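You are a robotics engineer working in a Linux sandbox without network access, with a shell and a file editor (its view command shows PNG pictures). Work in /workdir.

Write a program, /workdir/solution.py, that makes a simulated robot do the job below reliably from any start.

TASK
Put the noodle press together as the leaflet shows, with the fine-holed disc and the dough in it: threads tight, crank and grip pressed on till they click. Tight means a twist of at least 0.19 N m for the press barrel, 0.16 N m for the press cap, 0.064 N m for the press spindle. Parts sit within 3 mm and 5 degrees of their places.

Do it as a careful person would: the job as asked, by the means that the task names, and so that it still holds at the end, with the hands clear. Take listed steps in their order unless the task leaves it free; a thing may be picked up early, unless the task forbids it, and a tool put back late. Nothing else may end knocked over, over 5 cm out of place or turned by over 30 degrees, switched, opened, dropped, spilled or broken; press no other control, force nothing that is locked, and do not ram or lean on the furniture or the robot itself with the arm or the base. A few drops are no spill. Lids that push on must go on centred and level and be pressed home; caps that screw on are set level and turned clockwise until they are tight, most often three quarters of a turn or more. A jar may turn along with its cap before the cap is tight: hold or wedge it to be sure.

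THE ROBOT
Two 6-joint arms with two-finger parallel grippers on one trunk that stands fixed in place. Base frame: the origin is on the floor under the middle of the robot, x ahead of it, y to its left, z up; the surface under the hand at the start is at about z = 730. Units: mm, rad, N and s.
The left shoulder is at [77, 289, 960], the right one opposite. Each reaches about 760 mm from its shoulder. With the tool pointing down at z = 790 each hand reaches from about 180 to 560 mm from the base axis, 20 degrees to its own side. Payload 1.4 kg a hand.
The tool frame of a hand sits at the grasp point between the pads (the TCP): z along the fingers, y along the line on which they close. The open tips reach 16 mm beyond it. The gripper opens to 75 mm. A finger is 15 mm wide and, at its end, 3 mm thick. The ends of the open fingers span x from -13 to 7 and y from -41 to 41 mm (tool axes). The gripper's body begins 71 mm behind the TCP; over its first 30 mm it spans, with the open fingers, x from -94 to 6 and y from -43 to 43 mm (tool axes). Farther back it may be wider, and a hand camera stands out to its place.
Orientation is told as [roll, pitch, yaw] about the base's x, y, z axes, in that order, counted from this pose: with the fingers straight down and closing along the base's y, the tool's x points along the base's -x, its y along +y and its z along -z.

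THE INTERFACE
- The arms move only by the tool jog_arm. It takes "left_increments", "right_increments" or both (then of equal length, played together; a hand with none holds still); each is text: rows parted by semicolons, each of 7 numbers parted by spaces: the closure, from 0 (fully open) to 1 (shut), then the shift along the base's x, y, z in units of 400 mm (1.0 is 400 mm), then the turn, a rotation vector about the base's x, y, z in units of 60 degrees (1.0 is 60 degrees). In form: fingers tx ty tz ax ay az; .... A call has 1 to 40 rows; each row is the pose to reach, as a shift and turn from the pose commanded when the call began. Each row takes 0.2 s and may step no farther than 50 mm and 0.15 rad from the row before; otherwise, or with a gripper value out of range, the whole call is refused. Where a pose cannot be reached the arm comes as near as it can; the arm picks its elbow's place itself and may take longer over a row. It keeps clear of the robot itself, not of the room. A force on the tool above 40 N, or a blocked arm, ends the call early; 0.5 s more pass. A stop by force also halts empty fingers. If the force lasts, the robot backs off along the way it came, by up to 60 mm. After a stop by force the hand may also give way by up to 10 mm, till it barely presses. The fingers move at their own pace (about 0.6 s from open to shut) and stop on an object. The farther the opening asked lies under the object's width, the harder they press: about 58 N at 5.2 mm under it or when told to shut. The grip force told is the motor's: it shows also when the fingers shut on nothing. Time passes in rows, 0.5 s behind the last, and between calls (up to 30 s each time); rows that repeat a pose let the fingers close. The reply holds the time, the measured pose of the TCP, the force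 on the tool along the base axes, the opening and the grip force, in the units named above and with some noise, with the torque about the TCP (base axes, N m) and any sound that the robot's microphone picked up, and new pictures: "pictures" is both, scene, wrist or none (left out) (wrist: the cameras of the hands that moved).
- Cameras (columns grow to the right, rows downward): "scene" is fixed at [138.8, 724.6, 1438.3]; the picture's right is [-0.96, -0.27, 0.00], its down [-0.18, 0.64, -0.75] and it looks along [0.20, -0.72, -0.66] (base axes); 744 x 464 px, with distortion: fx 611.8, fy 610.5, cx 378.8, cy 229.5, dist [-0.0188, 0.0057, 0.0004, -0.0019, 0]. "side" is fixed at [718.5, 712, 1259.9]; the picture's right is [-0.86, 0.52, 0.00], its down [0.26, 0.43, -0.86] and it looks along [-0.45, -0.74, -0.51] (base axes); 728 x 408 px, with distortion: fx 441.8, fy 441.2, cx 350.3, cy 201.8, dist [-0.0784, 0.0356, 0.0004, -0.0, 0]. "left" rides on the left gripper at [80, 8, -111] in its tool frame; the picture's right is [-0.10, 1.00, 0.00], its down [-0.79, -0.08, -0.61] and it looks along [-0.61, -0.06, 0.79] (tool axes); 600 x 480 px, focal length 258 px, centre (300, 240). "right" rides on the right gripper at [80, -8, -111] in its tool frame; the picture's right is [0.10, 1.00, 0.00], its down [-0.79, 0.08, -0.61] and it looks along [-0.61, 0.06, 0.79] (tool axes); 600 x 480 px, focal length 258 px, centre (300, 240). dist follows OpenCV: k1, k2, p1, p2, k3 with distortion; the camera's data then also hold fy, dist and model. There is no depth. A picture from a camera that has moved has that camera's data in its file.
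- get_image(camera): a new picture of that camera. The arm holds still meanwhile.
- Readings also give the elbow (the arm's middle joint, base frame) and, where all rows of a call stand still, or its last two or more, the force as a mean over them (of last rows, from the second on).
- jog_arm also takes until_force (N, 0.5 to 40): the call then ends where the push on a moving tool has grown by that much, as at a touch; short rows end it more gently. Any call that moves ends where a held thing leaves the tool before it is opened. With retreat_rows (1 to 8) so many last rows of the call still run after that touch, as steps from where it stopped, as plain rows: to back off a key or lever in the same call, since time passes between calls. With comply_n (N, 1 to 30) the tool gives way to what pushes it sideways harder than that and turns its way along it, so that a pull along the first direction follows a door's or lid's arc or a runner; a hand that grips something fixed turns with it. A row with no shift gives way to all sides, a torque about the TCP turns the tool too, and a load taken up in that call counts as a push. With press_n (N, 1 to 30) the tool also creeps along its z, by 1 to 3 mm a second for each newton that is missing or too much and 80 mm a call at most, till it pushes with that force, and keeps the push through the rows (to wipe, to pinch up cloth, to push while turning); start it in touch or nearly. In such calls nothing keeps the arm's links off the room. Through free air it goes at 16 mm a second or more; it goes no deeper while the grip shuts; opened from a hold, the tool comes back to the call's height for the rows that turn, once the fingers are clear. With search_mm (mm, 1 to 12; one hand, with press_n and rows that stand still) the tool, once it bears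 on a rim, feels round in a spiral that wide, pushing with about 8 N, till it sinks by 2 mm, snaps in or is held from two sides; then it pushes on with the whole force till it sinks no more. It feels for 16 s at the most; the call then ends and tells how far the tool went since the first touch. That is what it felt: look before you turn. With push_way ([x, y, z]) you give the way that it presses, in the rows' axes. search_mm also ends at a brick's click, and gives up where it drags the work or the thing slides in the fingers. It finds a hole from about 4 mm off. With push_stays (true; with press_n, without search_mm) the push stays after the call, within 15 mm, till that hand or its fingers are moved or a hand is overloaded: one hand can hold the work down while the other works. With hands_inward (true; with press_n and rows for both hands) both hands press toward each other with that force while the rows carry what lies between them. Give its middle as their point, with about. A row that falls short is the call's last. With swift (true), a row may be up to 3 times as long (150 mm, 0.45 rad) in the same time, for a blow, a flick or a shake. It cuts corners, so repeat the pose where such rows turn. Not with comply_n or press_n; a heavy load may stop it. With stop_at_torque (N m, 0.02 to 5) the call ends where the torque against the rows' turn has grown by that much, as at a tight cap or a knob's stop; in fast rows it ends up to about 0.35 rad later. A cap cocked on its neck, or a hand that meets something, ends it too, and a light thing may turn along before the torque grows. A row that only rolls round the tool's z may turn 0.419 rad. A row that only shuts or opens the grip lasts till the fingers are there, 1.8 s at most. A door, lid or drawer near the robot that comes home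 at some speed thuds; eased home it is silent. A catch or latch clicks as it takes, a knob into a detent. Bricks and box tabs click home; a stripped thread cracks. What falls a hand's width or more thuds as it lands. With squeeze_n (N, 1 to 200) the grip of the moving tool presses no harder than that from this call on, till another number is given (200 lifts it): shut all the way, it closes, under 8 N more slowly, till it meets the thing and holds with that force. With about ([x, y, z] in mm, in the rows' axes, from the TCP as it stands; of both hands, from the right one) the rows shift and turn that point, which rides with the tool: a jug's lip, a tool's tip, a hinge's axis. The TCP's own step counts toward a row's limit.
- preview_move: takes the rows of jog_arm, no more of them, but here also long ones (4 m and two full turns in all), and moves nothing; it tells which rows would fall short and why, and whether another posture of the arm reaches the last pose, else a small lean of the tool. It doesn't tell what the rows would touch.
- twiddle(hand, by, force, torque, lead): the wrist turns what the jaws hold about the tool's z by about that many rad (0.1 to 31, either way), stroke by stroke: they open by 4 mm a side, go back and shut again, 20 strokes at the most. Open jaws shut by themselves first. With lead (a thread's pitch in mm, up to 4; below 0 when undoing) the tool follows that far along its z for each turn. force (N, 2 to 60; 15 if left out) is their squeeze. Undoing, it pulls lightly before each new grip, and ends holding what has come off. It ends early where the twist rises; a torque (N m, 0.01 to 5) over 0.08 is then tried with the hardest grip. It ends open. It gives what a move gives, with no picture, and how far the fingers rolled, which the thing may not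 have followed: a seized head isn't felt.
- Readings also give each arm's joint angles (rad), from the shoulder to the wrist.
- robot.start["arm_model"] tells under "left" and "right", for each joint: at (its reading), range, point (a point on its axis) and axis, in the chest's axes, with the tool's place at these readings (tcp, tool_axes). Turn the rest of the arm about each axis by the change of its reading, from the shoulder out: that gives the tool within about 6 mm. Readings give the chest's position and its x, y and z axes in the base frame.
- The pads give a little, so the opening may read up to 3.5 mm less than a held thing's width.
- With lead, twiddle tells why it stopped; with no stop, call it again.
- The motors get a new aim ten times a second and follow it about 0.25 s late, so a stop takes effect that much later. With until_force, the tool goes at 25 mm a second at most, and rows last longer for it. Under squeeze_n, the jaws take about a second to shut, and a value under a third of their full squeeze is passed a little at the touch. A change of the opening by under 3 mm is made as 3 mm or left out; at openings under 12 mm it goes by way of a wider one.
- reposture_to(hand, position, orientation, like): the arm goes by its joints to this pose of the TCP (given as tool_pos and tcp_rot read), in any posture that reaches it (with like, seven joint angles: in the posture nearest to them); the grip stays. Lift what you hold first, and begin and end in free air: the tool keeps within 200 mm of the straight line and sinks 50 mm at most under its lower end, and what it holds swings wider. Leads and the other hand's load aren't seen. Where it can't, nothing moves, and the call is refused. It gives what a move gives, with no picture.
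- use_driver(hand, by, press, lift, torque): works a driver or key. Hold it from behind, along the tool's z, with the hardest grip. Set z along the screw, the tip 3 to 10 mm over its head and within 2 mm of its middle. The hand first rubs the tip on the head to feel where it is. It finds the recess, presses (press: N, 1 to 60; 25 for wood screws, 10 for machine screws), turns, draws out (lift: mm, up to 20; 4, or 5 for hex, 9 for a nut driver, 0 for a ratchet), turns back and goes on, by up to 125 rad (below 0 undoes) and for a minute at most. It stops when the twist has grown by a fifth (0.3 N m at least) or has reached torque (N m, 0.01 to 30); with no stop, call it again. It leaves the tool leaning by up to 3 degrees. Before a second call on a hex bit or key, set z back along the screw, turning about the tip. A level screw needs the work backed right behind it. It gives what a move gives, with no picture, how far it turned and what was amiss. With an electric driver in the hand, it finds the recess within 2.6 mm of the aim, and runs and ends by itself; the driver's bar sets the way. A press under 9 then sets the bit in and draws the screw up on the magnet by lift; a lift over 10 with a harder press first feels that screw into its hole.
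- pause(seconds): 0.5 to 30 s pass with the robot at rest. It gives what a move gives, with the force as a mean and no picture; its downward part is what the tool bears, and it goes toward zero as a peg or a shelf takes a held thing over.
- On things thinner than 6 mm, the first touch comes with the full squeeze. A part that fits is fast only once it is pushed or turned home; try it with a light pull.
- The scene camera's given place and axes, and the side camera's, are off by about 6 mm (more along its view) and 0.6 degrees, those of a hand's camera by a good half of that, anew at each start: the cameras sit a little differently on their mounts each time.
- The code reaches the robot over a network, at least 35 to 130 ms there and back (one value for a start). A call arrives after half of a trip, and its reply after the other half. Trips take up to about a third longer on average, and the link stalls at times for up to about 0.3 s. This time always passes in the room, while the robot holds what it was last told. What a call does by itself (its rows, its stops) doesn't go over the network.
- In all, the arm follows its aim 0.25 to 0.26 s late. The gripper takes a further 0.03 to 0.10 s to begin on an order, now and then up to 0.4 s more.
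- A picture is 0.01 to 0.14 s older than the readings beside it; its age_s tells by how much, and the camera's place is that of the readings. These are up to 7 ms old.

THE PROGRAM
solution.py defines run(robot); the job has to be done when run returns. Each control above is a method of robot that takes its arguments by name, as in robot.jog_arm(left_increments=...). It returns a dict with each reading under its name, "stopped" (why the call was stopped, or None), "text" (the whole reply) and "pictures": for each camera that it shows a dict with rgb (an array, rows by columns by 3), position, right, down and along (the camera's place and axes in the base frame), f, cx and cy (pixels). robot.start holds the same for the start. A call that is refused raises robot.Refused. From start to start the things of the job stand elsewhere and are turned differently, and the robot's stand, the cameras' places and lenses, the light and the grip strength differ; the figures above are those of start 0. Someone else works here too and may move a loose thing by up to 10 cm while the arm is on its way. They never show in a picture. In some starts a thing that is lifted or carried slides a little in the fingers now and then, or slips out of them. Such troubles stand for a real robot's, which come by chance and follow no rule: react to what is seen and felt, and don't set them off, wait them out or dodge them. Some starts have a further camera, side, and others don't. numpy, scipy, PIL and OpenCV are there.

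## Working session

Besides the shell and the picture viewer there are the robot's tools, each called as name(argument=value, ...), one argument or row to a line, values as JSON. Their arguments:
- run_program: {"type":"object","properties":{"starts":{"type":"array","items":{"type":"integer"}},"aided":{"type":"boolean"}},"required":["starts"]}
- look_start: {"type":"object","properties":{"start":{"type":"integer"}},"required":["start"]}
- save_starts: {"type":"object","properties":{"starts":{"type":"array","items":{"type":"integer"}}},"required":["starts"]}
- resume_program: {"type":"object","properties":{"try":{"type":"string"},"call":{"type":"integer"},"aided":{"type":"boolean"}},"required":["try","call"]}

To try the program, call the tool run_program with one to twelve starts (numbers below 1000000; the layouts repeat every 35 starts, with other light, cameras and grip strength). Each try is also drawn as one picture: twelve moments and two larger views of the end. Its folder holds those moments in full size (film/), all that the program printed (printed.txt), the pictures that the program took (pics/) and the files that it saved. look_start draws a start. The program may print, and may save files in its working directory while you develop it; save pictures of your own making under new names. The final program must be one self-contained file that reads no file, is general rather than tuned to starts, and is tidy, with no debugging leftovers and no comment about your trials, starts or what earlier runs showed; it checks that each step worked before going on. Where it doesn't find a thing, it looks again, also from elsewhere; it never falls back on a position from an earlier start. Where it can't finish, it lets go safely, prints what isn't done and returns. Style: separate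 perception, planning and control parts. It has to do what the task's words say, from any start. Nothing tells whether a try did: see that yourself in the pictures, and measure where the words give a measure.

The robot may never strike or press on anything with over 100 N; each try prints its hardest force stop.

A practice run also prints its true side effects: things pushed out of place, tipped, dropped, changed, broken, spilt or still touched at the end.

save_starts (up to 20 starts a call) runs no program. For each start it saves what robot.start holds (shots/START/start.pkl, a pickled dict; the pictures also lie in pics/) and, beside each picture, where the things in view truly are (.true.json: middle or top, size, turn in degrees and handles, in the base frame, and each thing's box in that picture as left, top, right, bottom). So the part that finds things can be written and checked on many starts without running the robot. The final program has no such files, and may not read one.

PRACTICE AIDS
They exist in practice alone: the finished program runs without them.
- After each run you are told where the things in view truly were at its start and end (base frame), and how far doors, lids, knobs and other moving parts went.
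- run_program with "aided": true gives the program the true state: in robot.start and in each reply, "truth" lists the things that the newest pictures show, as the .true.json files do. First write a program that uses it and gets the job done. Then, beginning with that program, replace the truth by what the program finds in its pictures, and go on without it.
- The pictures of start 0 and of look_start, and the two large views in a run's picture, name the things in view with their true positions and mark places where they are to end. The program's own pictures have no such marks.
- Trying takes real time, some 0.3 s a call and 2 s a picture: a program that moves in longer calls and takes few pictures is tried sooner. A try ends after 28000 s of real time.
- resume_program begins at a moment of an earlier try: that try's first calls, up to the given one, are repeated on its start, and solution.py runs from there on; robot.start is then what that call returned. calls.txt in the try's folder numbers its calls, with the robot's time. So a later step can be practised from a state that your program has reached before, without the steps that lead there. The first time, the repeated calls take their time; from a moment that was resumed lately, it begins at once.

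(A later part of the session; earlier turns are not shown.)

View /workdir/runs/050_start697198/film.png

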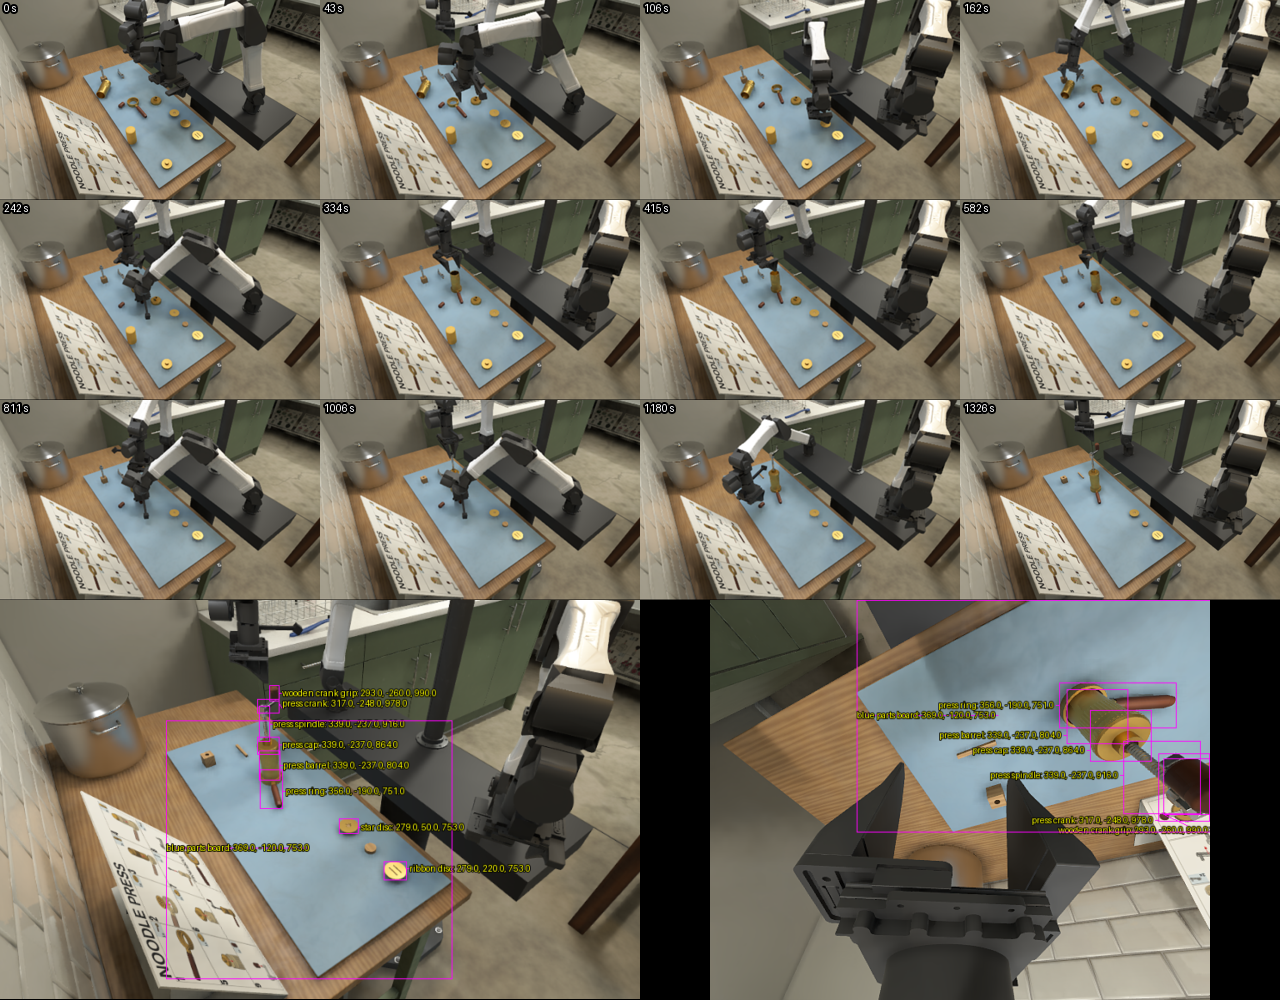

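```bash
cd /workdir && cat src/64_fitter.py; ls runs/050_start697198; sed -n '600,606p' runs/050_start697198/calls.txt | cut -c1-300; cat runs/050_start697198/printed.txt
```

```text
# =============================================================================
# Control: fitting parts to the press
# =============================================================================

class Fitter:
    """Sets parts on the press, screws or presses them home, and checks them."""

    HOVER = 3.0

    def __init__(self, mover, scout, sites):
        self.mover, self.scout, self.sites = mover, scout, sites
        self.room, self.hands = mover.room, mover.hands
        self.places, self.offered, self.clicked = {}, set(), set()

    @property
    def ring(self):
        return self.room.things["ring"]

    def note(self, name, where):
        """Records where a part is on the press (in the ring's frame), or with None that it is not on it."""
        self.places = {other: at for other, at in {**self.places, name: where}.items() if at is not None}
        self.ring.shape = press_shape(self.places)

    def without(self, name):
        """The press without one of its parts."""
        return Thing(press_shape({other: where for other, where in self.places.items() if other != name}), self.ring.pose)

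    # ---- setting on

    def set_on(self, step):
        """Brings the step's part into the press's mouth, as the other hand's camera looks on from the side."""
        self.ring.pose = at_height(self.ring.pose, BOARD_TOP)
        ends = self.sites.end_stands(step, self.ring.pose, self.places)
        hand, transfer = self.mover.fetch(step.name, ends)
        home, side = self._hover(step, hand, transfer, ends), other_side(hand.side)
        watch = Watch(hand.cargo, self.ring, step.mouth)
        for attempt, twist in enumerate((0, 0, -0.07, 0.07)):
            if attempt and self.mover.look_in_hand(hand):
                self.mover.park(side)
                home = self._hover(step, hand, transfer, ends)
            self.scout.look_at(*step.scene(self.ring.pose @ home), [side], WATCH_DIP, swing_way(hand.pose), attempt)
            if self._align(step, hand, watch, home @ pose(rotation=turn(twist * Z))) and self._enter(step, hand, watch, home):
                break
            self.mover.draw_off(hand, shifted(hand.pose, (step.mouth + 20 - self._height(hand)) * Z))
        else:
            raise Trouble("the %s does not go in" % step.name)
        self.mover.give_way(side)
        self._leave(step, hand, home)
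        self.mover.park(hand.side, side)

    def _hover(self, step, hand, transfer, ends):
        """Brings the cargo over the press, and returns where it is to go in the ring's frame."""
        plan = self.sites.hovering(step, transfer, ends, hand.opening, hand.cargo)
        if plan is None:
            raise Trouble("the %s sits so askew in the fingers that its place is out of reach" % step.name)
        self.mover.travel(hand, plan[1])
        self.offered.add(step.name)
        return inverse(self.ring.pose) @ plan[0]

    def _height(self, hand):
        """How high the cargo's underside is over the ring's."""
        return (inverse(self.ring.pose) @ hand.pose @ hand.cargo.pose)[2, 3]

    @staticmethod
    def _tips(hand):
        """How high the fingertips are over the cargo's underside."""
        return place(inverse(hand.cargo.pose), np.vstack(finger_pieces(hand.opening)[:2]))[:, 2].min()

    def _tool_for(self, hand, home, height):
        """The tool's pose that has the cargo at a height over its home."""
        where = self.ring.pose @ at_height(home, height)
        if PARTS[hand.cargo.name].round:
            where = unspun(where, hand.pose @ hand.cargo.pose)
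        return where @ inverse(hand.cargo.pose)

    def _offset(self, step, hand, watch, home, anew=False):
        """The cargo's pose from the press's mouth, as both hands' cameras show it; None if they do not."""
        for wide in (True,) if anew else (False, True):
            if watch.update(hand.shot(), self.hands[other_side(hand.side)].shot(), wide):
                return inverse(self.ring.pose @ at_height(home, step.mouth)) @ hand.pose @ hand.cargo.pose
        return None

    def _align(self, step, hand, watch, home):
        """Brings the cargo, and the fingertips if they are lower, to hover just over the mouth; tells whether that worked."""
        for attempt in range(8):
            off = self._offset(step, hand, watch, home, attempt == 0)
            if off is None:
                return False
            hover, aside = self.HOVER - min(self._tips(hand), 0), np.hypot(*off[:2, 3])
            if aside < 0.7 + 0.12 * attempt and abs(off[2, 3] - hover - 0.5) < 2.5:
                break
            hand.settle(self._tool_for(hand, home, step.mouth + hover + 2.5 * (attempt == 0)), hand.cargo.pose[:3, 3])
            self.mover.check(hand)
        return aside < 3.5

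    def _enter(self, step, hand, watch, home):
        """Lets the cargo down a little way, and tells whether it is in the mouth, or squarely on the thread."""
        depth = min(step.mouth - step.entry, 6)
        if depth <= 0:
            return True
        self.mover.move(hand, shifted(hand.pose, (step.mouth - depth - 4 - self._height(hand)) * Z), 3.5, touch=True, rest=2)
        off = self._offset(step, hand, watch, home)
        if off is None:
            return False
        aside, sunk = np.hypot(*off[:2, 3]), -off[2, 3]
        return sunk > 0.45 * depth and aside < max(3, 0.7 * sunk) or step.thread is not None and sunk > -1 and aside < 1.3 + 0.3 * sunk

    def _leave(self, step, hand, home):
        """Does what the hand can do for a part in the mouth, and lets it go; fingers that have no room in there stay outside."""
        if step.entry < step.mouth - 8 and not step.clicks:
            lowest = step.mouth + 8 - self._tips(hand) if hand.hold.width > 30 else step.entry
            self.mover.draw_off(hand, self._tool_for(hand, home, max(step.entry, lowest)), 5)
        self.note(step.name, at_height(home, step.entry if step.thread else step.seat))
        hand.cargo = None
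        if step.clicks:
            self._press_home(step, hand)
        self.mover.let_go(hand, hand.hold.width + PARTS[step.name].leeway)

    def _press_home(self, step, hand):
        """Pushes the gripped part down, harder and harder, till it clicks; off the axis, the handle is held."""
        foot = place(inverse(hand.pose), self._foot(step)[None])
        holder = self._grip_press(HOLDER, HANDLE) if step.name == "grip" else None
        anchor, start = hand.q, place(hand.pose, foot)[0]
        for force in np.arange(6, 31, 3):
            now = place(hand.pose, foot)[0]
            anchor = anchor + 0.6 * (hand.chain.ik(shifted(hand.pose, (start - now) * [1, 1, 0])) - hand.joints)
            sunk = hand.chain.ik(shifted(hand.pose, (start - now)[2] * Z)) - hand.joints
            done = hand.push(anchor - sunk, -force * Z, now)["stopped"] or step.name in self.clicked
            if hand.heard_click:
                self.clicked.add(step.name)
            if done:
                break
        hand.relax()
        if holder:
            self.mover.let_go(holder)

    # ---- making fast

    def secure(self, step):
        """Makes the step's part fast, and checks that it sits in its place."""
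        if step.thread:
            self.screw(step)
        if step.clicks and step.name not in self.clicked:
            self.press_again(step)
        if step.name == "grip":
            self.tighten_up()
        if self.seated(step):
            return
        if step.name == "disc":
            self.sweep_in()
        if self.seated(step):
            return
        if step.name == "disc":
            self.move_ring()
        raise Trouble("the %s does not sit in its place" % step.name)

    def press_again(self, step):
        """Takes a new hold of a part that is on the press but has not clicked, and presses it home."""
        self.mover.park(HOLDER)
        hand = self._grip_press(TURNER, PARTS[step.name], self.places[step.name])
        self._press_home(step, hand)
        self.mover.let_go(hand)
        if step.name not in self.clicked:
            raise Trouble("the %s does not click" % step.name)

    def sweep_in(self):
        """Closes the fingertips just over the ring's rim, from several sides, to sweep in a disc that lies on it."""
        self.ring.pose = at_height(self.ring.pose, BOARD_TOP)
        for side, hold, grasp in self.sites.rim_holds():
            hand = self.hands[side]
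            self.mover.park(other_side(side))
            self.mover.approach(hand, "ring", RIM, hold, grasp)
            start = hand.pose
            for rise in np.arange(1.5, 12, 1.5):
                hand.set_jaws(50.5, RIM.squeeze)
                if hand.opening < 57:
                    break
                hand.set_jaws(70)
                self.mover.move(hand, shifted(start, rise * Z), 1.0)
            self.mover.let_go(hand)

    def move_ring(self):
        """Sets the ring down elsewhere, so that a disc that leans on it falls flat."""
        stands = self.mover.planner.relays("ring", 0.0)
        self.mover.shift("ring", [stand for stand in stands if gap(stand.pose, self.ring.pose)[0] > 110])

    def _grip_press(self, side, part, frame=np.eye(4)):
        """Grips the press where it stands, by one of a part's holds, whose frame is given in the ring's."""
        hand, before = self.hands[side], self.ring.pose
        for _ in range(3):
            self.ring.pose = at_height(self.ring.pose, BOARD_TOP)
            score, hold, grasp = self.sites.press_hold(side, part, frame, self.hands[other_side(side)].posture)
            if np.isfinite(score):
                with suppress(Moved):
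                    self.mover.grip(hand, "ring", part, hold, grasp)
                    self.ring.pose = self.ring.pose if side == TURNER else before
                    return hand
        raise Trouble("the %s hand cannot take hold of the press" % side)

    def tighten_up(self):
        """Twists the crank's hub, and with it all threads, for pressing on the crank may have eased the spindle."""
        self.mover.park(TURNER)
        holder = self._grip_press(HOLDER, HANDLE)
        hand = self._grip_press(TURNER, PARTS["crank"], self.places["crank"])
        start = hand.pose
        tight = self._wring(hand, max(step.thread.proof for step in STEPS if step.thread), 1.6)
        moved = turn((heading(hand.pose[:3, 1]) - heading(start[:3, 1]) + 0.02) * Z)
        for name in ("spindle", "crank", "grip"):
            self.note(name, pose(rotation=moved) @ self.places[name])
        self.mover.let_go(hand)
        self.mover.let_go(holder)
        if not tight:
            raise Trouble("the spindle does not become tight again")

    def screw(self, step):
        """Turns the step's part, stroke by stroke, till it is tight; the other hand holds the handle."""
        thread, hand = step.thread, self.hands[TURNER]
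        self.mover.park(TURNER)
        holder = self._grip_press(HOLDER, HANDLE)
        for least in (15, 10, 5):
            first, last = self.sites.stroke(thread.hold, self._foot(step), holder.posture, least)
            if first - last > 0.9:
                break

        def tool(yaw):
            return pose(self._foot(step)) @ thread.hold.grasps(np.array([yaw]))[0]

        def yaw_now():
            return (first + last) / 2 + wrap(heading(-hand.pose[:3, 0]) - (first + last) / 2)

        self.mover.travel(hand, withdrawn(tool(first), thread.clear), FULL_OPENING)
        self._follow_press(hand.shot(), 24)
        self.mover.move(hand, withdrawn(tool(first), thread.clear), 8)
        hand.hold, left = thread.hold, 2 * np.pi * (2 + 1.5 * (step.entry - step.seat) / thread.pitch)
        while left > 0:
            self._follow_press(hand.shot())
            self.mover.move(hand, tool(first), 10)
            if hand.hindered and first - last > 1:
                first -= 0.25
                continue
            hand.set_jaws(0, thread.squeeze, 1)
            if abs(hand.opening + 1 - thread.hold.width) > 3:
                raise Trouble("the jaws closed to %.0f mm on the %s" % (hand.opening, step.name))
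            sink = min(thread.pitch * (first - last) / (2 * np.pi), self.places[step.name][2, 3] - step.seat)
            reply = hand.swing(self._foot(step), last - yaw_now(), sink, touch=True, rest=1, stop_at_torque=1.15 * thread.twist)
            left -= max(first - yaw_now(), 0.7)
            if hand.hindered:
                last = min(last + 0.25, first - 0.8)
            stopped = reply["stopped"] or ""
            if "torque" in stopped:
                if self._wring(hand, thread.proof, min(yaw_now() - last, 0.4)):
                    break
            elif stopped and "left the tool" not in stopped:
                self.mover.check(hand)
            hand.set_jaws(FULL_OPENING if "left the tool" in stopped else thread.hold.jaws)
            self.note(step.name, shifted(self.places[step.name], -sink * (first - yaw_now()) / (first - last) * Z))
            hand.follow(hand.chain.ik(np.array([tool(yaw) for yaw in np.linspace(yaw_now(), first, 16)])), swift=True)
            if hand.reply["stopped"]:
                self.mover.check(hand)
            first = min(first, yaw_now() - 0.2) if hand.hindered else first
        else:
            raise Trouble("the %s does not become tight" % step.name)
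        self.note(step.name, at_height(self.places[step.name], step.seat))
        if step.name == "spindle":
            hand.set_jaws(thread.hold.jaws + 16)
            self._read_square(step, hand, [tool(yaw) for yaw in np.linspace(first, last, 5)[1:-1]])
        self.mover.let_go(hand)
        self.mover.let_go(holder)

    def _foot(self, step):
        """The middle of the underside of the step's part, which is on the press."""
        return (self.ring.pose @ self.places[step.name])[:3, 3]

    def _follow_press(self, shot, reach=10):
        """Finds anew where the press stands, from above."""
        top = self.ring.shape.corners[:, 2].max()
        belief = find_press(Thing(self.ring.shape, at_height(self.ring.pose, BOARD_TOP)), shot, top, reach=reach)
        if belief.match < 0.5:
            raise Trouble("the press is not to be seen")
        self.ring.pose = levelled(belief.pose, top)

    def _read_square(self, step, hand, tools):
        """Notes how the square on the spindle's head stands, as it looks from these poses of the open hand."""
        turns = []
        for tool in tools:
            hand.follow(self.room.steps(hand.side, [hand.joints, hand.chain.ik(tool)]))
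            self.mover.check(hand)
            shot = hand.shot()
            self._follow_press(shot)
            turns.append(np.exp(4j * square_heading(pose(self._foot(step)), shot)[0]))
        turns = np.array(turns)
        agreeing = turns[np.abs(np.angle(turns / turns.sum())) <= max(0.3, np.median(np.abs(np.angle(turns / turns.sum()))))]
        self.note(step.name, upright(step.seat * Z, np.angle(agreeing.sum()) / 4 - heading(self.ring.pose[:3, 0])))

    def _wring(self, hand, proof, angle):
        """Grips hard and turns in short steps, the more firmly the less it yields, by an angle at most.

        Tells whether the twist grew to proof.
        """
        hand.set_jaws(0)
        ahead = 0.055
        while angle > 0 and ahead < 0.2:
            before = hand.pose
            hand.swing(self.ring.pose[:3, 3], -ahead, touch=True, rest=2)
            self.mover.check(hand)
            if hand.torque[2] > proof:
                return True
            gained = gap(before, hand.pose)[1]
            angle, ahead = angle - gained, ahead + 0.015 * (gained < 0.025)
        return False

    # ---- checking

    def seated(self, step):
        """Whether the step's part is seen in its place; for the dough, which is lost in the dark barrel, whether it is gone in."""
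        if step.name == "dough":
            return self.inspect(step, step.entry, 15) is None
        off = self.inspect(step, step.seat, 10)
        return off is not None and np.abs(off[:3, 3]).max() < 3.5 and angle_between(off[:3, 2], Z) < np.radians(5)

    def bears(self, step):
        """Whether the step's part is plainly seen on the press, at whatever height."""
        with suppress(Trouble):
            return step.name != "dough" and self.inspect(step, (step.entry + step.seat) / 2, 15) is not None
        return False

    def inspect(self, step, height, reach):
        """Looks from two sides for the step's part within reach of a height. Returns its pose from its home, or None."""
        home, below = at_height(self.places[step.name], step.seat), self.without(step.name)
        top = step.seat + SHAPES[step.name].corners[:, 2].max()
        inside = step.name in ("disc", "dough", "piston")
        size = 0 if inside else min(top / 2, 60)
        point = (self.ring.pose @ at_height(home, top - size))[:3, 3]
        self.mover.park(HOLDER)
        shots = [self.scout.look_at(point, size + 25, [TURNER], 1.25 if inside else 0.8)]
        self.mover.park(TURNER)
        shots.append(self.scout.look_at(point, size + 25, SIDES, 1.0 if inside else 0.45, point - shots[0].camera[:3, 3]))
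        whole = find_press(self.ring, shots[0], top)
        register(shots[1], Thing(whole.shape, whole.pose), 24)
        press = press_belief(Thing(below.shape, whole.pose), top, 2)
        part = Belief(SHAPES[step.name], whole.pose @ at_height(home, height), [1.2, 1.2, 4, 0.04, 0.04, 0.2 if step.name == "crank" else 0.01])
        scan_shape(part, shots, np.outer(np.arange(-reach, reach + 0.1), [0, 0, 1, 0, 0, 0]), [(press.shape, press.pose)])
        cameras = fit_shapes([part, press], shots, (5, 3, 2), shakes=[0, 1.5])
        if press.match < 0.5:
            raise Trouble("the press is not where it was")
        self.ring.pose = levelled(press.pose, top)
        if step.name == "disc":
            shots[1].correct(cameras[1] @ inverse(shots[1].camera))
            return np.eye(4) if all(shows_fine_holes(press.pose @ home, shot) for shot in shots) else None
        if part.match < step.likeness:
            return None
        found = inverse(press.pose) @ part.pose
        self.note(step.name, upright(at_height(home, found[2, 3])[:3, 3], heading(found[:3, 0])))
        return inverse(home) @ found
calls.txt
film
film.png
pics
printed.txt
solution.py
600 1123.2 s jog_arm
601 1124.8 s jog_arm
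602 1124.8 s get_image
603 1124.9 s get_image
604 1127.3 s jog_arm
605 1127.4 s get_image
606 1127.4 s get_image
Trouble with the dough: the dough does not sit in its place.
Trouble with the cap: the right hand was stopped (the cap slipped out).
The noodle press is put together.
```

run_program(
  starts=[198158,391544,20852,132553,471636,583802,271562,690011,840368,748586],
)

```text
start 198158: the program ran to its end; ended at 1371 s after 733 calls; force stops 0; side effects: none; picture: runs/051_start198158/film.png
truly, at the start (base frame, mm): fine-holed disc middle [329.0, 185.0, 753.0], turned -90.0 degrees; dough roll middle [638.0, 85.0, 760.0], turned 172.0 degrees; press piston middle [335.0, -70.0, 754.0], turned -42.0 degrees; press barrel middle [242.0, -200.0, 767.0], turned 8.0 degrees; press cap middle [498.0, -171.0, 757.0], turned -105.0 degrees; press spindle middle [509.0, -360.0, 801.0], turned -90.0 degrees; press crank middle [399.0, -365.0, 764.0], turned -90.0 degrees; wooden crank grip middle [301.0, -219.0, 753.0], turned -21.0 degrees; star disc middle [329.0, 100.0, 753.0], turned -90.0 degrees; blue parts board middle [419.0, -70.0, 753.0], turned -90.0 degrees; press ring middle [459.0, -40.0, 751.0], turned -90.0 degrees; ribbon disc middle [329.0, 270.0, 753.0], turned -90.0 degrees
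truly, at the end (base frame, mm): fine-holed disc middle [330.0, -126.0, 747.0], turned -23.0 degrees; dough roll middle [330.0, -127.0, 789.0], turned 62.0 degrees; press piston middle [331.0, -125.0, 842.0], turned -54.0 degrees; press barrel middle [331.0, -126.0, 804.0], turned 65.0 degrees; press cap middle [331.0, -126.0, 864.0], turned 61.0 degrees; press spindle middle [331.0, -126.0, 916.0], turned -62.0 degrees; press crank middle [308.0, -138.0, 978.0], turned -152.0 degrees; wooden crank grip middle [285.0, -150.0, 990.0], turned -169.0 degrees; ribbon disc middle [329.0, 270.0, 753.0], turned -90.0 degrees; star disc middle [329.0, 100.0, 753.0], turned -90.0 degrees; press ring middle [345.0, -78.0, 751.0], turned -106.0 degrees; blue parts board middle [419.0, -70.0, 753.0], turned -90.0 degrees
Trouble with the dough: the left hand was stopped (the dough slipped out).
The noodle press is put together.

start 391544: the program ran to its end; ended at 1336 s after 672 calls; force stops 0; side effects: none; picture: runs/051_start391544/film.png
truly, at the start (base frame, mm): fine-holed disc middle [279.0, 235.0, 753.0], turned -90.0 degrees; dough roll middle [575.0, 23.0, 771.0], turned -14.0 degrees; press piston middle [434.0, 193.0, 754.0], turned -96.0 degrees; press barrel middle [507.0, -88.0, 767.0], turned 96.0 degrees; press cap middle [375.0, -405.0, 757.0], turned -32.0 degrees; press spindle middle [459.0, -310.0, 801.0], turned -90.0 degrees; press crank middle [349.0, -315.0, 764.0], turned -90.0 degrees; wooden crank grip middle [531.0, -162.0, 753.0], turned 84.0 degrees; star disc middle [279.0, 150.0, 753.0], turned -90.0 degrees; press ring middle [409.0, 10.0, 751.0], turned -90.0 degrees; blue parts board middle [369.0,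 -20.0, 753.0], turned -90.0 degrees; ribbon disc middle [279.0, 320.0, 753.0], turned -90.0 degrees
truly, at the end (base frame, mm): fine-holed disc middle [306.0, -150.0, 747.0], turned 114.0 degrees; dough roll middle [304.0, -152.0, 789.0], turned -65.0 degrees; press piston middle [305.0, -150.0, 842.0], turned -141.0 degrees; press barrel middle [305.0, -151.0, 804.0], turned 71.0 degrees; press cap middle [305.0, -151.0, 864.0], turned -118.0 degrees; press spindle middle [305.0, -151.0, 916.0], turned -63.0 degrees; press crank middle [283.0, -163.0, 978.0], turned -150.0 degrees; wooden crank grip middle [260.0, -177.0, 990.0], turned -110.0 degrees; ribbon disc middle [279.0, 320.0, 753.0], turned -90.0 degrees; star disc middle [279.0, 150.0, 753.0], turned -90.0 degrees; press ring middle [321.0, -103.0, 751.0], turned -108.0 degrees
Trouble with the cap: the cap is not where it was.
Trouble with the cap: the right hand was stopped (the cap slipped out).
The noodle press is put together.

start 20852: the program ran to its end; ended at 1470 s after 789 calls; force stops 0; side effects: none; picture: runs/051_start20852/film.png
truly, at the start (base frame, mm): fine-holed disc middle [379.0, 85.0, 753.0], turned -90.0 degrees; dough roll middle [690.0, 6.0, 755.0], turned -92.0 degrees; press piston middle [485.0, 227.0, 754.0], turned -135.0 degrees; press barrel middle [623.0, -254.0, 767.0], turned -40.0 degrees; press cap middle [605.0, -537.0, 757.0], turned 169.0 degrees; press spindle middle [559.0, -460.0, 801.0], turned -90.0 degrees; press crank middle [449.0, -465.0, 764.0], turned -90.0 degrees; wooden crank grip middle [278.0, -98.0, 747.0], turned -173.0 degrees; ribbon disc middle [379.0, 170.0, 753.0], turned -90.0 degrees; star disc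 middle [379.0, 0.0, 753.0], turned -90.0 degrees
truly, at the end (base frame, mm): fine-holed disc middle [335.0, -229.0, 747.0], turned -132.0 degrees; dough roll middle [334.0, -230.0, 789.0], turned 54.0 degrees; press piston middle [335.0, -229.0, 842.0], turned 166.0 degrees; press barrel middle [335.0, -229.0, 804.0], turned 29.0 degrees; press cap middle [335.0, -229.0, 864.0], turned 6.0 degrees; press spindle middle [335.0, -229.0, 916.0], turned -53.0 degrees; press crank middle [315.0, -244.0, 978.0], turned -144.0 degrees; wooden crank grip middle [293.0, -260.0, 990.0], turned -145.0 degrees; press ring middle [343.0, -180.0, 751.0], turned -98.0 degrees; ribbon disc middle [379.0, 169.0, 753.0], turned -90.0 degrees; blue parts board middle [469.0, -171.0, 753.0], turned -90.0 degrees
The noodle press is put together.

start 132553: the program ran to its end; ended at 1344 s after 696 calls; force stops 0; side effects: none; picture: runs/051_start132553/film.png
truly, at the start (base frame, mm): fine-holed disc middle [329.0, 235.0, 753.0], turned -90.0 degrees; dough roll middle [244.0, 56.0, 783.0], turned 14.0 degrees; press piston middle [614.0, 135.0, 749.0], turned -43.0 degrees; press barrel middle [500.0, -176.0, 767.0], turned 119.0 degrees; press cap middle [366.0, 63.0, 757.0], turned 93.0 degrees; press spindle middle [509.0, -310.0, 801.0], turned -90.0 degrees; press crank middle [399.0, -315.0, 764.0], turned -90.0 degrees; wooden crank grip middle [550.0, -312.0, 753.0], turned -62.0 degrees; star disc middle [329.0, 150.0, 753.0], turned -90.0 degrees; ribbon disc middle [329.0, 320.0, 753.0], turned -90.0 degrees; press ring middle [459.0, 10.0, 751.0], turned -90.0 degrees; blue parts board middle [419.0, -20.0, 753.0], turned -90.0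 degrees
truly, at the end (base frame, mm): fine-holed disc middle [292.0, -255.0, 747.0], turned -73.0 degrees; dough roll middle [293.0, -257.0, 789.0], turned -28.0 degrees; press piston middle [292.0, -255.0, 842.0], turned -104.0 degrees; press barrel middle [293.0, -255.0, 804.0], turned 9.0 degrees; press cap middle [293.0, -255.0, 864.0], turned -27.0 degrees; press spindle middle [293.0, -255.0, 916.0], turned -79.0 degrees; press crank middle [268.0, -261.0, 978.0], turned -168.0 degrees; wooden crank grip middle [242.0, -266.0, 990.0], turned -92.0 degrees; ribbon disc middle [329.0, 320.0, 753.0], turned -90.0 degrees; press ring middle [307.0, -208.0, 751.0], turned -107.0 degrees; star disc middle [329.0, 150.0, 753.0], turned -90.0 degrees
Trouble with the disc: the left hand was stopped (the disc slipped out).
The noodle press is put together.

start 471636: the program ran to its end; ended at 1508 s after 735 calls; force stops 0; side effects: none; picture: runs/051_start471636/film.png
truly, at the start (base frame, mm): fine-holed disc middle [329.0, 235.0, 753.0], turned -90.0 degrees; dough roll middle [640.0, 63.0, 770.0], turned 113.0 degrees; press piston middle [569.0, 290.0, 754.0], turned -8.0 degrees; press barrel middle [310.0, 27.0, 767.0], turned 100.0 degrees; press cap middle [273.0, -290.0, 757.0], turned -137.0 degrees; press spindle middle [509.0, -310.0, 801.0], turned -90.0 degrees; press crank middle [399.0, -315.0, 764.0], turned -90.0 degrees; wooden crank grip middle [515.0, 33.0, 753.0], turned -98.0 degrees; star disc middle [329.0, 150.0, 753.0], turned -90.0 degrees; blue parts board middle [419.0, -20.0, 753.0], turned -90.0 degrees; press ring middle [459.0, 10.0, 751.0], turned -90.0 degrees; ribbon disc middle [329.0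, 320.0, 753.0], turned -90.0 degrees
truly, at the end (base frame, mm): fine-holed disc middle [311.0, -210.0, 747.0], turned -16.0 degrees; dough roll middle [311.0, -210.0, 789.0], turned 152.0 degrees; press piston middle [311.0, -210.0, 842.0], turned -74.0 degrees; press barrel middle [312.0, -210.0, 804.0], turned 62.0 degrees; press cap middle [312.0, -210.0, 864.0], turned 130.0 degrees; press spindle middle [312.0, -210.0, 916.0], turned -65.0 degrees; press crank middle [289.0, -220.0, 978.0], turned -157.0 degrees; wooden crank grip middle [264.0, -231.0, 990.0], turned -31.0 degrees; ribbon disc middle [329.0, 320.0, 753.0], turned -90.0 degrees; star disc middle [329.0, 150.0, 753.0], turned -90.0 degrees; press ring middle [329.0, -163.0, 751.0], turned -110.0 degrees
Trouble with the barrel: the right hand was stopped (the ring slipped out).
Trouble with the grip: the grip is not where it was.
The noodle press is put together.

start 583802: the program ran to its end; ended at 1331 s after 703 calls; force stops 0; side effects: none; picture: runs/051_start583802/film.png
truly, at the start (base frame, mm): fine-holed disc middle [379.0, 135.0, 753.0], turned -90.0 degrees; dough roll middle [682.0, 134.0, 766.0], turned -21.0 degrees; press piston middle [608.0, -34.0, 754.0], turned 61.0 degrees; press barrel middle [449.0, -332.0, 767.0], turned 73.0 degrees; press cap middle [337.0, -105.0, 757.0], turned -108.0 degrees; press spindle middle [559.0, -410.0, 801.0], turned -90.0 degrees; press crank middle [449.0, -415.0, 764.0], turned -90.0 degrees; wooden crank grip middle [464.0, -502.0, 753.0], turned -178.0 degrees; star disc middle [379.0, 50.0, 753.0], turned -90.0 degrees; blue parts board middle [469.0, -120.0, 753.0], turned -90.0 degrees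; press ring middle [509.0, -90.0, 751.0], turned -90.0 degrees; ribbon disc middle [379.0, 220.0, 753.0], turned -90.0 degrees
truly, at the end (base frame, mm): fine-holed disc middle [337.0, -205.0, 747.0], turned -109.0 degrees; dough roll middle [337.0, -203.0, 789.0], turned -48.0 degrees; press piston middle [337.0, -204.0, 842.0], turned 68.0 degrees; press barrel middle [337.0, -205.0, 804.0], turned 175.0 degrees; press cap middle [337.0, -205.0, 864.0], turned 58.0 degrees; press spindle middle [337.0, -205.0, 916.0], turned -49.0 degrees; press crank middle [317.0, -221.0, 978.0], turned -141.0 degrees; wooden crank grip middle [296.0, -238.0, 990.0], turned -139.0 degrees; ribbon disc middle [379.0, 220.0, 753.0], turned -90.0 degrees; press ring middle [340.0, -155.0, 751.0], turned -94.0 degrees; star disc middle [379.0, 50.0, 753.0], turned -90.0 degrees; blue parts board middle [469.0, -120.0, 753.0], turned -90.0 degrees
Trouble with the dough: the right hand was stopped (the dough slipped out).
The noodle press is put together.

start 271562: the program ran to its end; ended at 1205 s after 591 calls; force stops 0; side effects: none; picture: runs/051_start271562/film.png
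truly, at the start (base frame, mm): fine-holed disc middle [279.0, 185.0, 753.0], turned -90.0 degrees; dough roll middle [575.0, -127.0, 771.0], turned 10.0 degrees; press piston middle [566.0, 43.0, 748.0], turned 145.0 degrees; press barrel middle [204.0, -75.0, 767.0], turned 46.0 degrees; press cap middle [320.0, -36.0, 757.0], turned -99.0 degrees; press spindle middle [459.0, -360.0, 801.0], turned -90.0 degrees; press crank middle [349.0, -365.0, 764.0], turned -90.0 degrees; wooden crank grip middle [247.0, -339.0, 753.0], turned 132.0 degrees; star disc middle [279.0, 100.0, 753.0], turned -90.0 degrees; blue parts board middle [369.0, -70.0, 753.0], turned -90.0 degrees; press ring middle [409.0, -40.0, 751.0], turned -90.0 degrees; ribbon disc middle [279.0, 270.0, 753.0], turned -90.0 degrees
truly, at the end (base frame, mm): fine-holed disc middle [337.0, -232.0, 747.0], turned -99.0 degrees; dough roll middle [339.0, -232.0, 789.0], turned -4.0 degrees; press piston middle [338.0, -233.0, 842.0], turned 79.0 degrees; press barrel middle [337.0, -233.0, 804.0], turned -23.0 degrees; press cap middle [337.0, -233.0, 864.0], turned 45.0 degrees; press spindle middle [337.0, -233.0, 916.0], turned -63.0 degrees; press crank middle [314.0, -243.0, 978.0], turned -156.0 degrees; wooden crank grip middle [290.0, -254.0, 990.0], turned -147.0 degrees; ribbon disc middle [279.0, 270.0, 753.0], turned -90.0 degrees; press ring middle [353.0, -186.0, 751.0], turned -108.0 degrees; star disc middle [279.0, 100.0, 753.0], turned -90.0 degrees; blue parts board middle [369.0, -70.0, 753.0], turned -90.0 degrees
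The noodle press is put together.

start 690011: the program ran to its end; ended at 1221 s after 622 calls; force stops 0; side effects: none; picture: runs/051_start690011/film.png
truly, at the start (base frame, mm): fine-holed disc middle [329.0, 235.0, 753.0], turned -90.0 degrees; dough roll middle [413.0, -129.0, 783.0], turned -74.0 degrees; press piston middle [607.0, 202.0, 751.0], turned 34.0 degrees; press barrel middle [266.0, 46.0, 767.0], turned -6.0 degrees; press cap middle [610.0, -75.0, 754.0], turned 175.0 degrees; press spindle middle [509.0, -310.0, 801.0], turned -90.0 degrees; press crank middle [399.0, -315.0, 764.0], turned -90.0 degrees; wooden crank grip middle [536.0, -145.0, 753.0], turned -117.0 degrees; star disc middle [329.0, 150.0, 753.0], turned -90.0 degrees; ribbon disc middle [329.0, 320.0, 753.0], turned -90.0 degrees; press ring middle [459.0, 10.0, 751.0], turned -90.0 degrees; blue parts board middle [419.0, -20.0, 753.0], turned -90.0 degrees
truly, at the end (base frame, mm): fine-holed disc middle [294.0, -193.0, 747.0], turned -106.0 degrees; dough roll middle [293.0, -195.0, 789.0], turned -87.0 degrees; press piston middle [294.0, -194.0, 842.0], turned -35.0 degrees; press barrel middle [294.0, -194.0, 804.0], turned 113.0 degrees; press cap middle [294.0, -194.0, 864.0], turned 53.0 degrees; press spindle middle [294.0, -194.0, 916.0], turned -67.0 degrees; press crank middle [271.0, -204.0, 978.0], turned -157.0 degrees; wooden crank grip middle [246.0, -214.0, 990.0], turned -132.0 degrees; ribbon disc middle [329.0, 320.0, 753.0], turned -90.0 degrees; star disc middle [329.0, 150.0, 753.0], turned -90.0 degrees; press ring middle [311.0, -147.0, 751.0], turned -110.0 degrees
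The noodle press is put together.

start 840368: the program ran to its end; ended at 1418 s after 713 calls; force stops 0; side effects: none; picture: runs/051_start840368/film.png
truly, at the start (base frame, mm): fine-holed disc middle [329.0, 235.0, 753.0], turned -90.0 degrees; dough roll middle [477.0, 128.0, 783.0], turned -88.0 degrees; press piston middle [565.0, 122.0, 754.0], turned 51.0 degrees; press barrel middle [261.0, -155.0, 767.0], turned 40.0 degrees; press cap middle [277.0, -269.0, 757.0], turned -179.0 degrees; press spindle middle [509.0, -310.0, 801.0], turned -90.0 degrees; press crank middle [399.0, -315.0, 764.0], turned -90.0 degrees; wooden crank grip middle [251.0, 31.0, 753.0], turned -83.0 degrees; star disc middle [329.0, 150.0, 753.0], turned -90.0 degrees; press ring middle [459.0, 10.0, 751.0], turned -90.0 degrees; blue parts board middle [419.0, -20.0, 753.0], turned -90.0 degrees; ribbon disc middle [329.0, 320.0, 753.0], turned -90.0 degrees
truly, at the end (base frame, mm): fine-holed disc middle [282.0, -134.0, 747.0], turned -55.0 degrees; dough roll middle [283.0, -137.0, 789.0], turned -125.0 degrees; press piston middle [283.0, -135.0, 842.0], turned 43.0 degrees; press barrel middle [283.0, -136.0, 804.0], turned -98.0 degrees; press cap middle [283.0, -136.0, 864.0], turned 44.0 degrees; press spindle middle [283.0, -136.0, 916.0], turned -58.0 degrees; press crank middle [261.0, -149.0, 978.0], turned -148.0 degrees; wooden crank grip middle [239.0, -164.0, 990.0], turned -142.0 degrees; ribbon disc middle [329.0, 320.0, 753.0], turned -90.0 degrees; star disc middle [329.0, 150.0, 753.0], turned -90.0 degrees; press ring middle [298.0, -88.0, 751.0], turned -107.0 degrees
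Trouble with the disc: the barrel is not where it was.
Trouble with the cap: the cap is not where it was.
The noodle press is put together.

start 748586: the program ran to its end; ended at 1501 s after 780 calls; force stops 0; side effects: none; picture: runs/051_start748586/film.png
truly, at the start (base frame, mm): fine-holed disc middle [329.0, 285.0, 753.0], turned -90.0 degrees; dough roll middle [355.0, 107.0, 783.0], turned -84.0 degrees; press piston middle [563.0, 45.0, 754.0], turned -104.0 degrees; press barrel middle [337.0, -326.0, 767.0], turned 58.0 degrees; press cap middle [301.0, -26.0, 757.0], turned 152.0 degrees; press spindle middle [509.0, -260.0, 801.0], turned -90.0 degrees; press crank middle [399.0, -265.0, 764.0], turned -90.0 degrees; wooden crank grip middle [355.0, -190.0, 753.0], turned 57.0 degrees; star disc middle [329.0, 200.0, 753.0], turned -90.0 degrees; ribbon disc middle [329.0, 370.0, 753.0], turned -90.0 degrees; blue parts board middle [419.0, 30.0, 753.0], turned -90.0 degrees; press ring middle [459.0, 60.0, 751.0], turned -90.0 degrees; noodle press leaflet middle [759.0, 248.0, 863.0], turned -100.0 degrees
truly, at the end (base frame, mm): fine-holed disc middle [279.0, -213.0, 747.0], turned -45.0 degrees; dough roll middle [281.0, -213.0, 789.0], turned -145.0 degrees; press piston middle [280.0, -213.0, 842.0], turned -129.0 degrees; press barrel middle [280.0, -213.0, 804.0], turned 68.0 degrees; press cap middle [280.0, -213.0, 864.0], turned -61.0 degrees; press spindle middle [280.0, -213.0, 916.0], turned -75.0 degrees; press crank middle [255.0, -220.0, 978.0], turned -165.0 degrees; wooden crank grip middle [229.0, -227.0, 990.0], turned -101.0 degrees; ribbon disc middle [329.0, 370.0, 753.0], turned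 -90.0 degrees; star disc middle [329.0, 200.0, 753.0], turned -90.0 degrees; press ring middle [304.0, -170.0, 751.0], turned -119.0 degrees
Trouble with the barrel: the right hand was stopped (the barrel slipped out).
Trouble with the barrel: the barrel is not where it was.
The noodle press is put together.
```

```bash
cd /workdir && cmp solution.py dev/sol_050.py && cmp solution.py runs/051_start748586/solution.py && echo same; grep -n -i -E "open\(|pickle|truth|debug|todo|\bstart [0-9]|layout|trial|\brun [0-9]|np\.load|imread|imwrite" solution.py; sed -n 1,16p solution.py; sed -n 1,75p src/46_steps.py; cat runs/05[01]_*/printed.txt | grep -v "^$" | sed 's/.*(\(.*\)).*/\1/' | sort | uniq -c; grep -l "slipped" runs/05[01]_*/printed.txt | wc -l;  grep -l "Trouble" runs/05[01]_*/printed.txt | wc -l
```

```text
same
"""Puts the noodle press together with a two-armed robot.

Lengths are in mm, angles in rad, forces in N. A pose is a 4x4 matrix in the base frame.
"""
from contextlib import suppress
from copy import copy
from dataclasses import dataclass, field, replace
from functools import cached_property

import cv2
import numpy as np
from scipy import ndimage
from scipy.optimize import least_squares
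from scipy.sparse.csgraph import dijkstra
from scipy.spatial import ConvexHull
from scipy.spatial.transform import Rotation
# =============================================================================
# Planning: the steps of the work, and the place for it
# =============================================================================

TURNER, HOLDER = "right", "left"


@dataclass
class Thread:
    """How a part is screwed on: the hold for it, the twist asked (N m), and a squeeze that slips at about three times that.

    The open jaws are over the part when drawn back by clear.
    """

    hold: Hold
    twist: float
    squeeze: float
    pitch: float
    clear: float

    @property
    def proof(self):
        """The wrist's reading (N m) that shows the thread to be well over tight, whatever the joint's own friction."""
        return 0.17 + 1.35 * self.twist


@dataclass
class Step:
    """How a part joins the press. The heights are those of its underside over the ring's.

    It first meets the press at mouth, the hand brings it down to entry, and it is home at seat.
    There at least the share likeness of its edges shows.
    """

    name: str
    mouth: float
    entry: float
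    seat: float
    thread: Thread = None
    clicks: bool = False
    likeness: float = 0.45
    usable: object = ordinary

    def scene(self, home):
        """The middle and the size of what a camera has to see while the part goes in: the mouth, and brass below it."""
        lower = max(self.mouth - 200, 0)
        return at_height(home, BOARD_TOP + self.mouth - lower)[:3, 3], 60 + 0.4 * lower


STEPS = (
    Step("disc", 19.0, 27.0, 4.8),
    Step("barrel", 19.0, 15.0, 7.3, Thread(Hold(50, 95, 3, 0), 0.19, 26, 3.0, 52), usable=lambda hold: abs(hold.tilt) < 0.7),
    Step("dough", 117.3, 62.0, 6.5, likeness=0.6, usable=lambda hold: hold.height > 60),
    Step("piston", 117.3, 104.0, 88.3, usable=lambda hold: hold.width < 20),
    Step("cap", 117.3, 114.0, 107.0, Thread(Hold(57.5, 6, 6, 0), 0.16, 23, 3.0, 46), usable=lambda hold: hold.width > 50),
    Step("spindle", 137.0, 131.0, 114.0, Thread(Hold(21.2, 103, 3, 0), 0.064, 22, 4.0, 25)),
    Step("crank", 233.0, 226.0, 222.5, clicks=True),
    Step("grip", 250.5, 238.0, 230.3, clicks=True, usable=lambda hold: abs(hold.tilt) < 1.0),
)
LOOSE = ("barrel", "dough", "piston", "cap", "grip")
# The space that the press and the hand on its handle take up, in the ring's frame.
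WORK_SPACE = Shape(Lathe([(0, -15), (62, -15), (62, 260), (0, 260)]), Block([0, -36, -15], [185, 36, 45]),
                   Block([60, -42, 22], [300, 42, 45]), Block([40, -75, 45], [300, 75, 200]))
ROOMY_WORK_SPACE = Shape(Lathe([(0, -15), (85, -15), (85, 100), (0, 100)]), Block([0, -55, -15], [290, 55, 100]))


def press_shape(places):
    """The ring with the parts that are on it, whose poses are given in its frame."""
    shape = SHAPES["ring"]
    for name, where in places.items():
        if name != "dough":
            shape = shape.joined(SHAPES[name], where)
    return shape


     20 The noodle press is put together.
      1 Trouble with the barrel: the barrel is not where it was.
      2 Trouble with the cap: the cap is not where it was.
      1 Trouble with the disc: the barrel is not where it was.
      1 Trouble with the dough: the dough does not sit in its place.
      1 Trouble with the grip: the grip is not where it was.
      1 the barrel slipped out
      3 the cap slipped out
      1 the disc slipped out
      2 the dough slipped out
      3 the ring slipped out
9
10
```

View /workdir/runs/051_start198158/film.png

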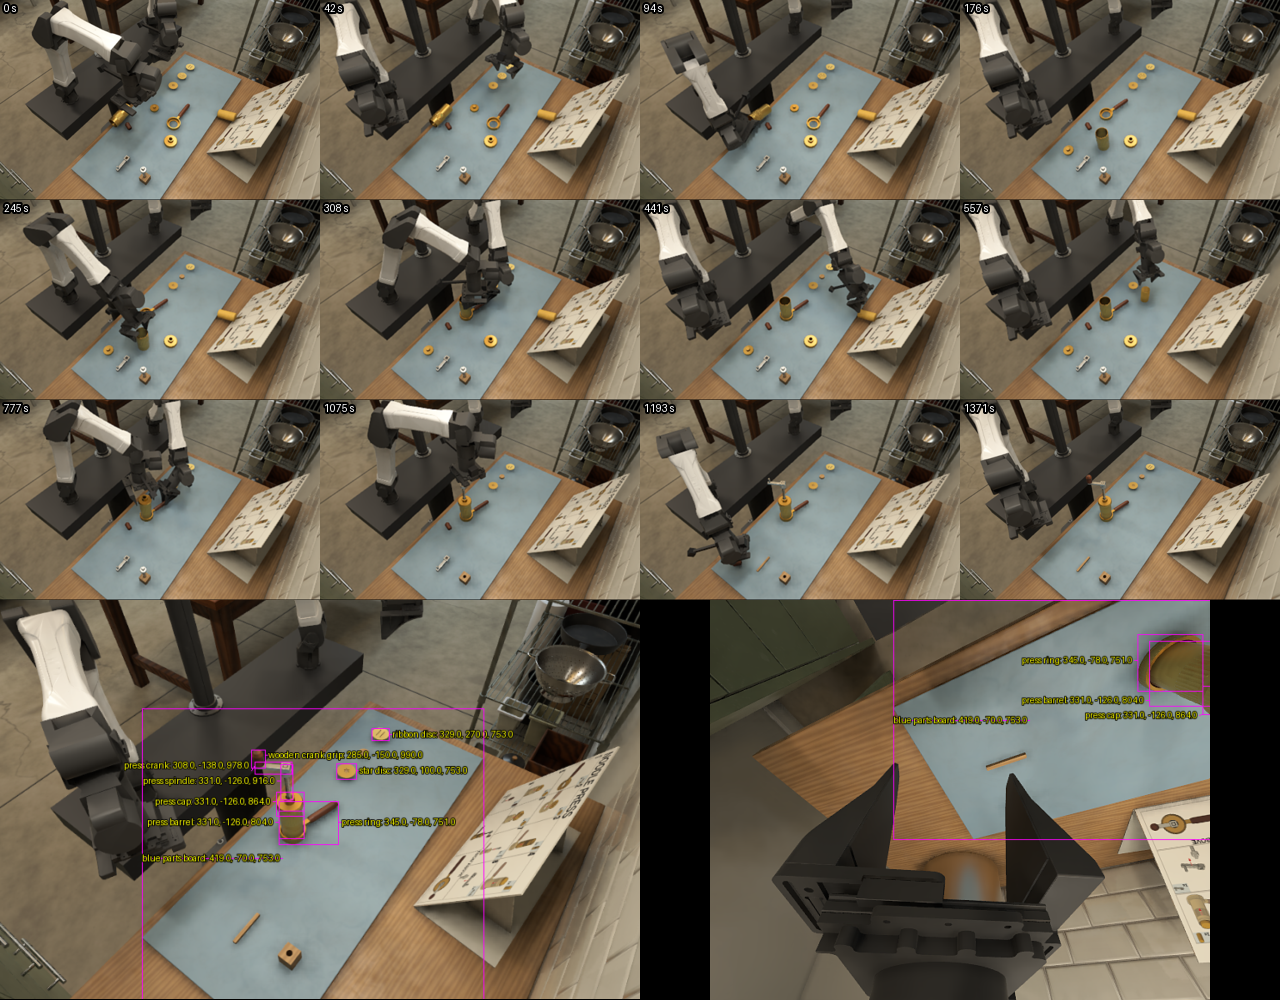

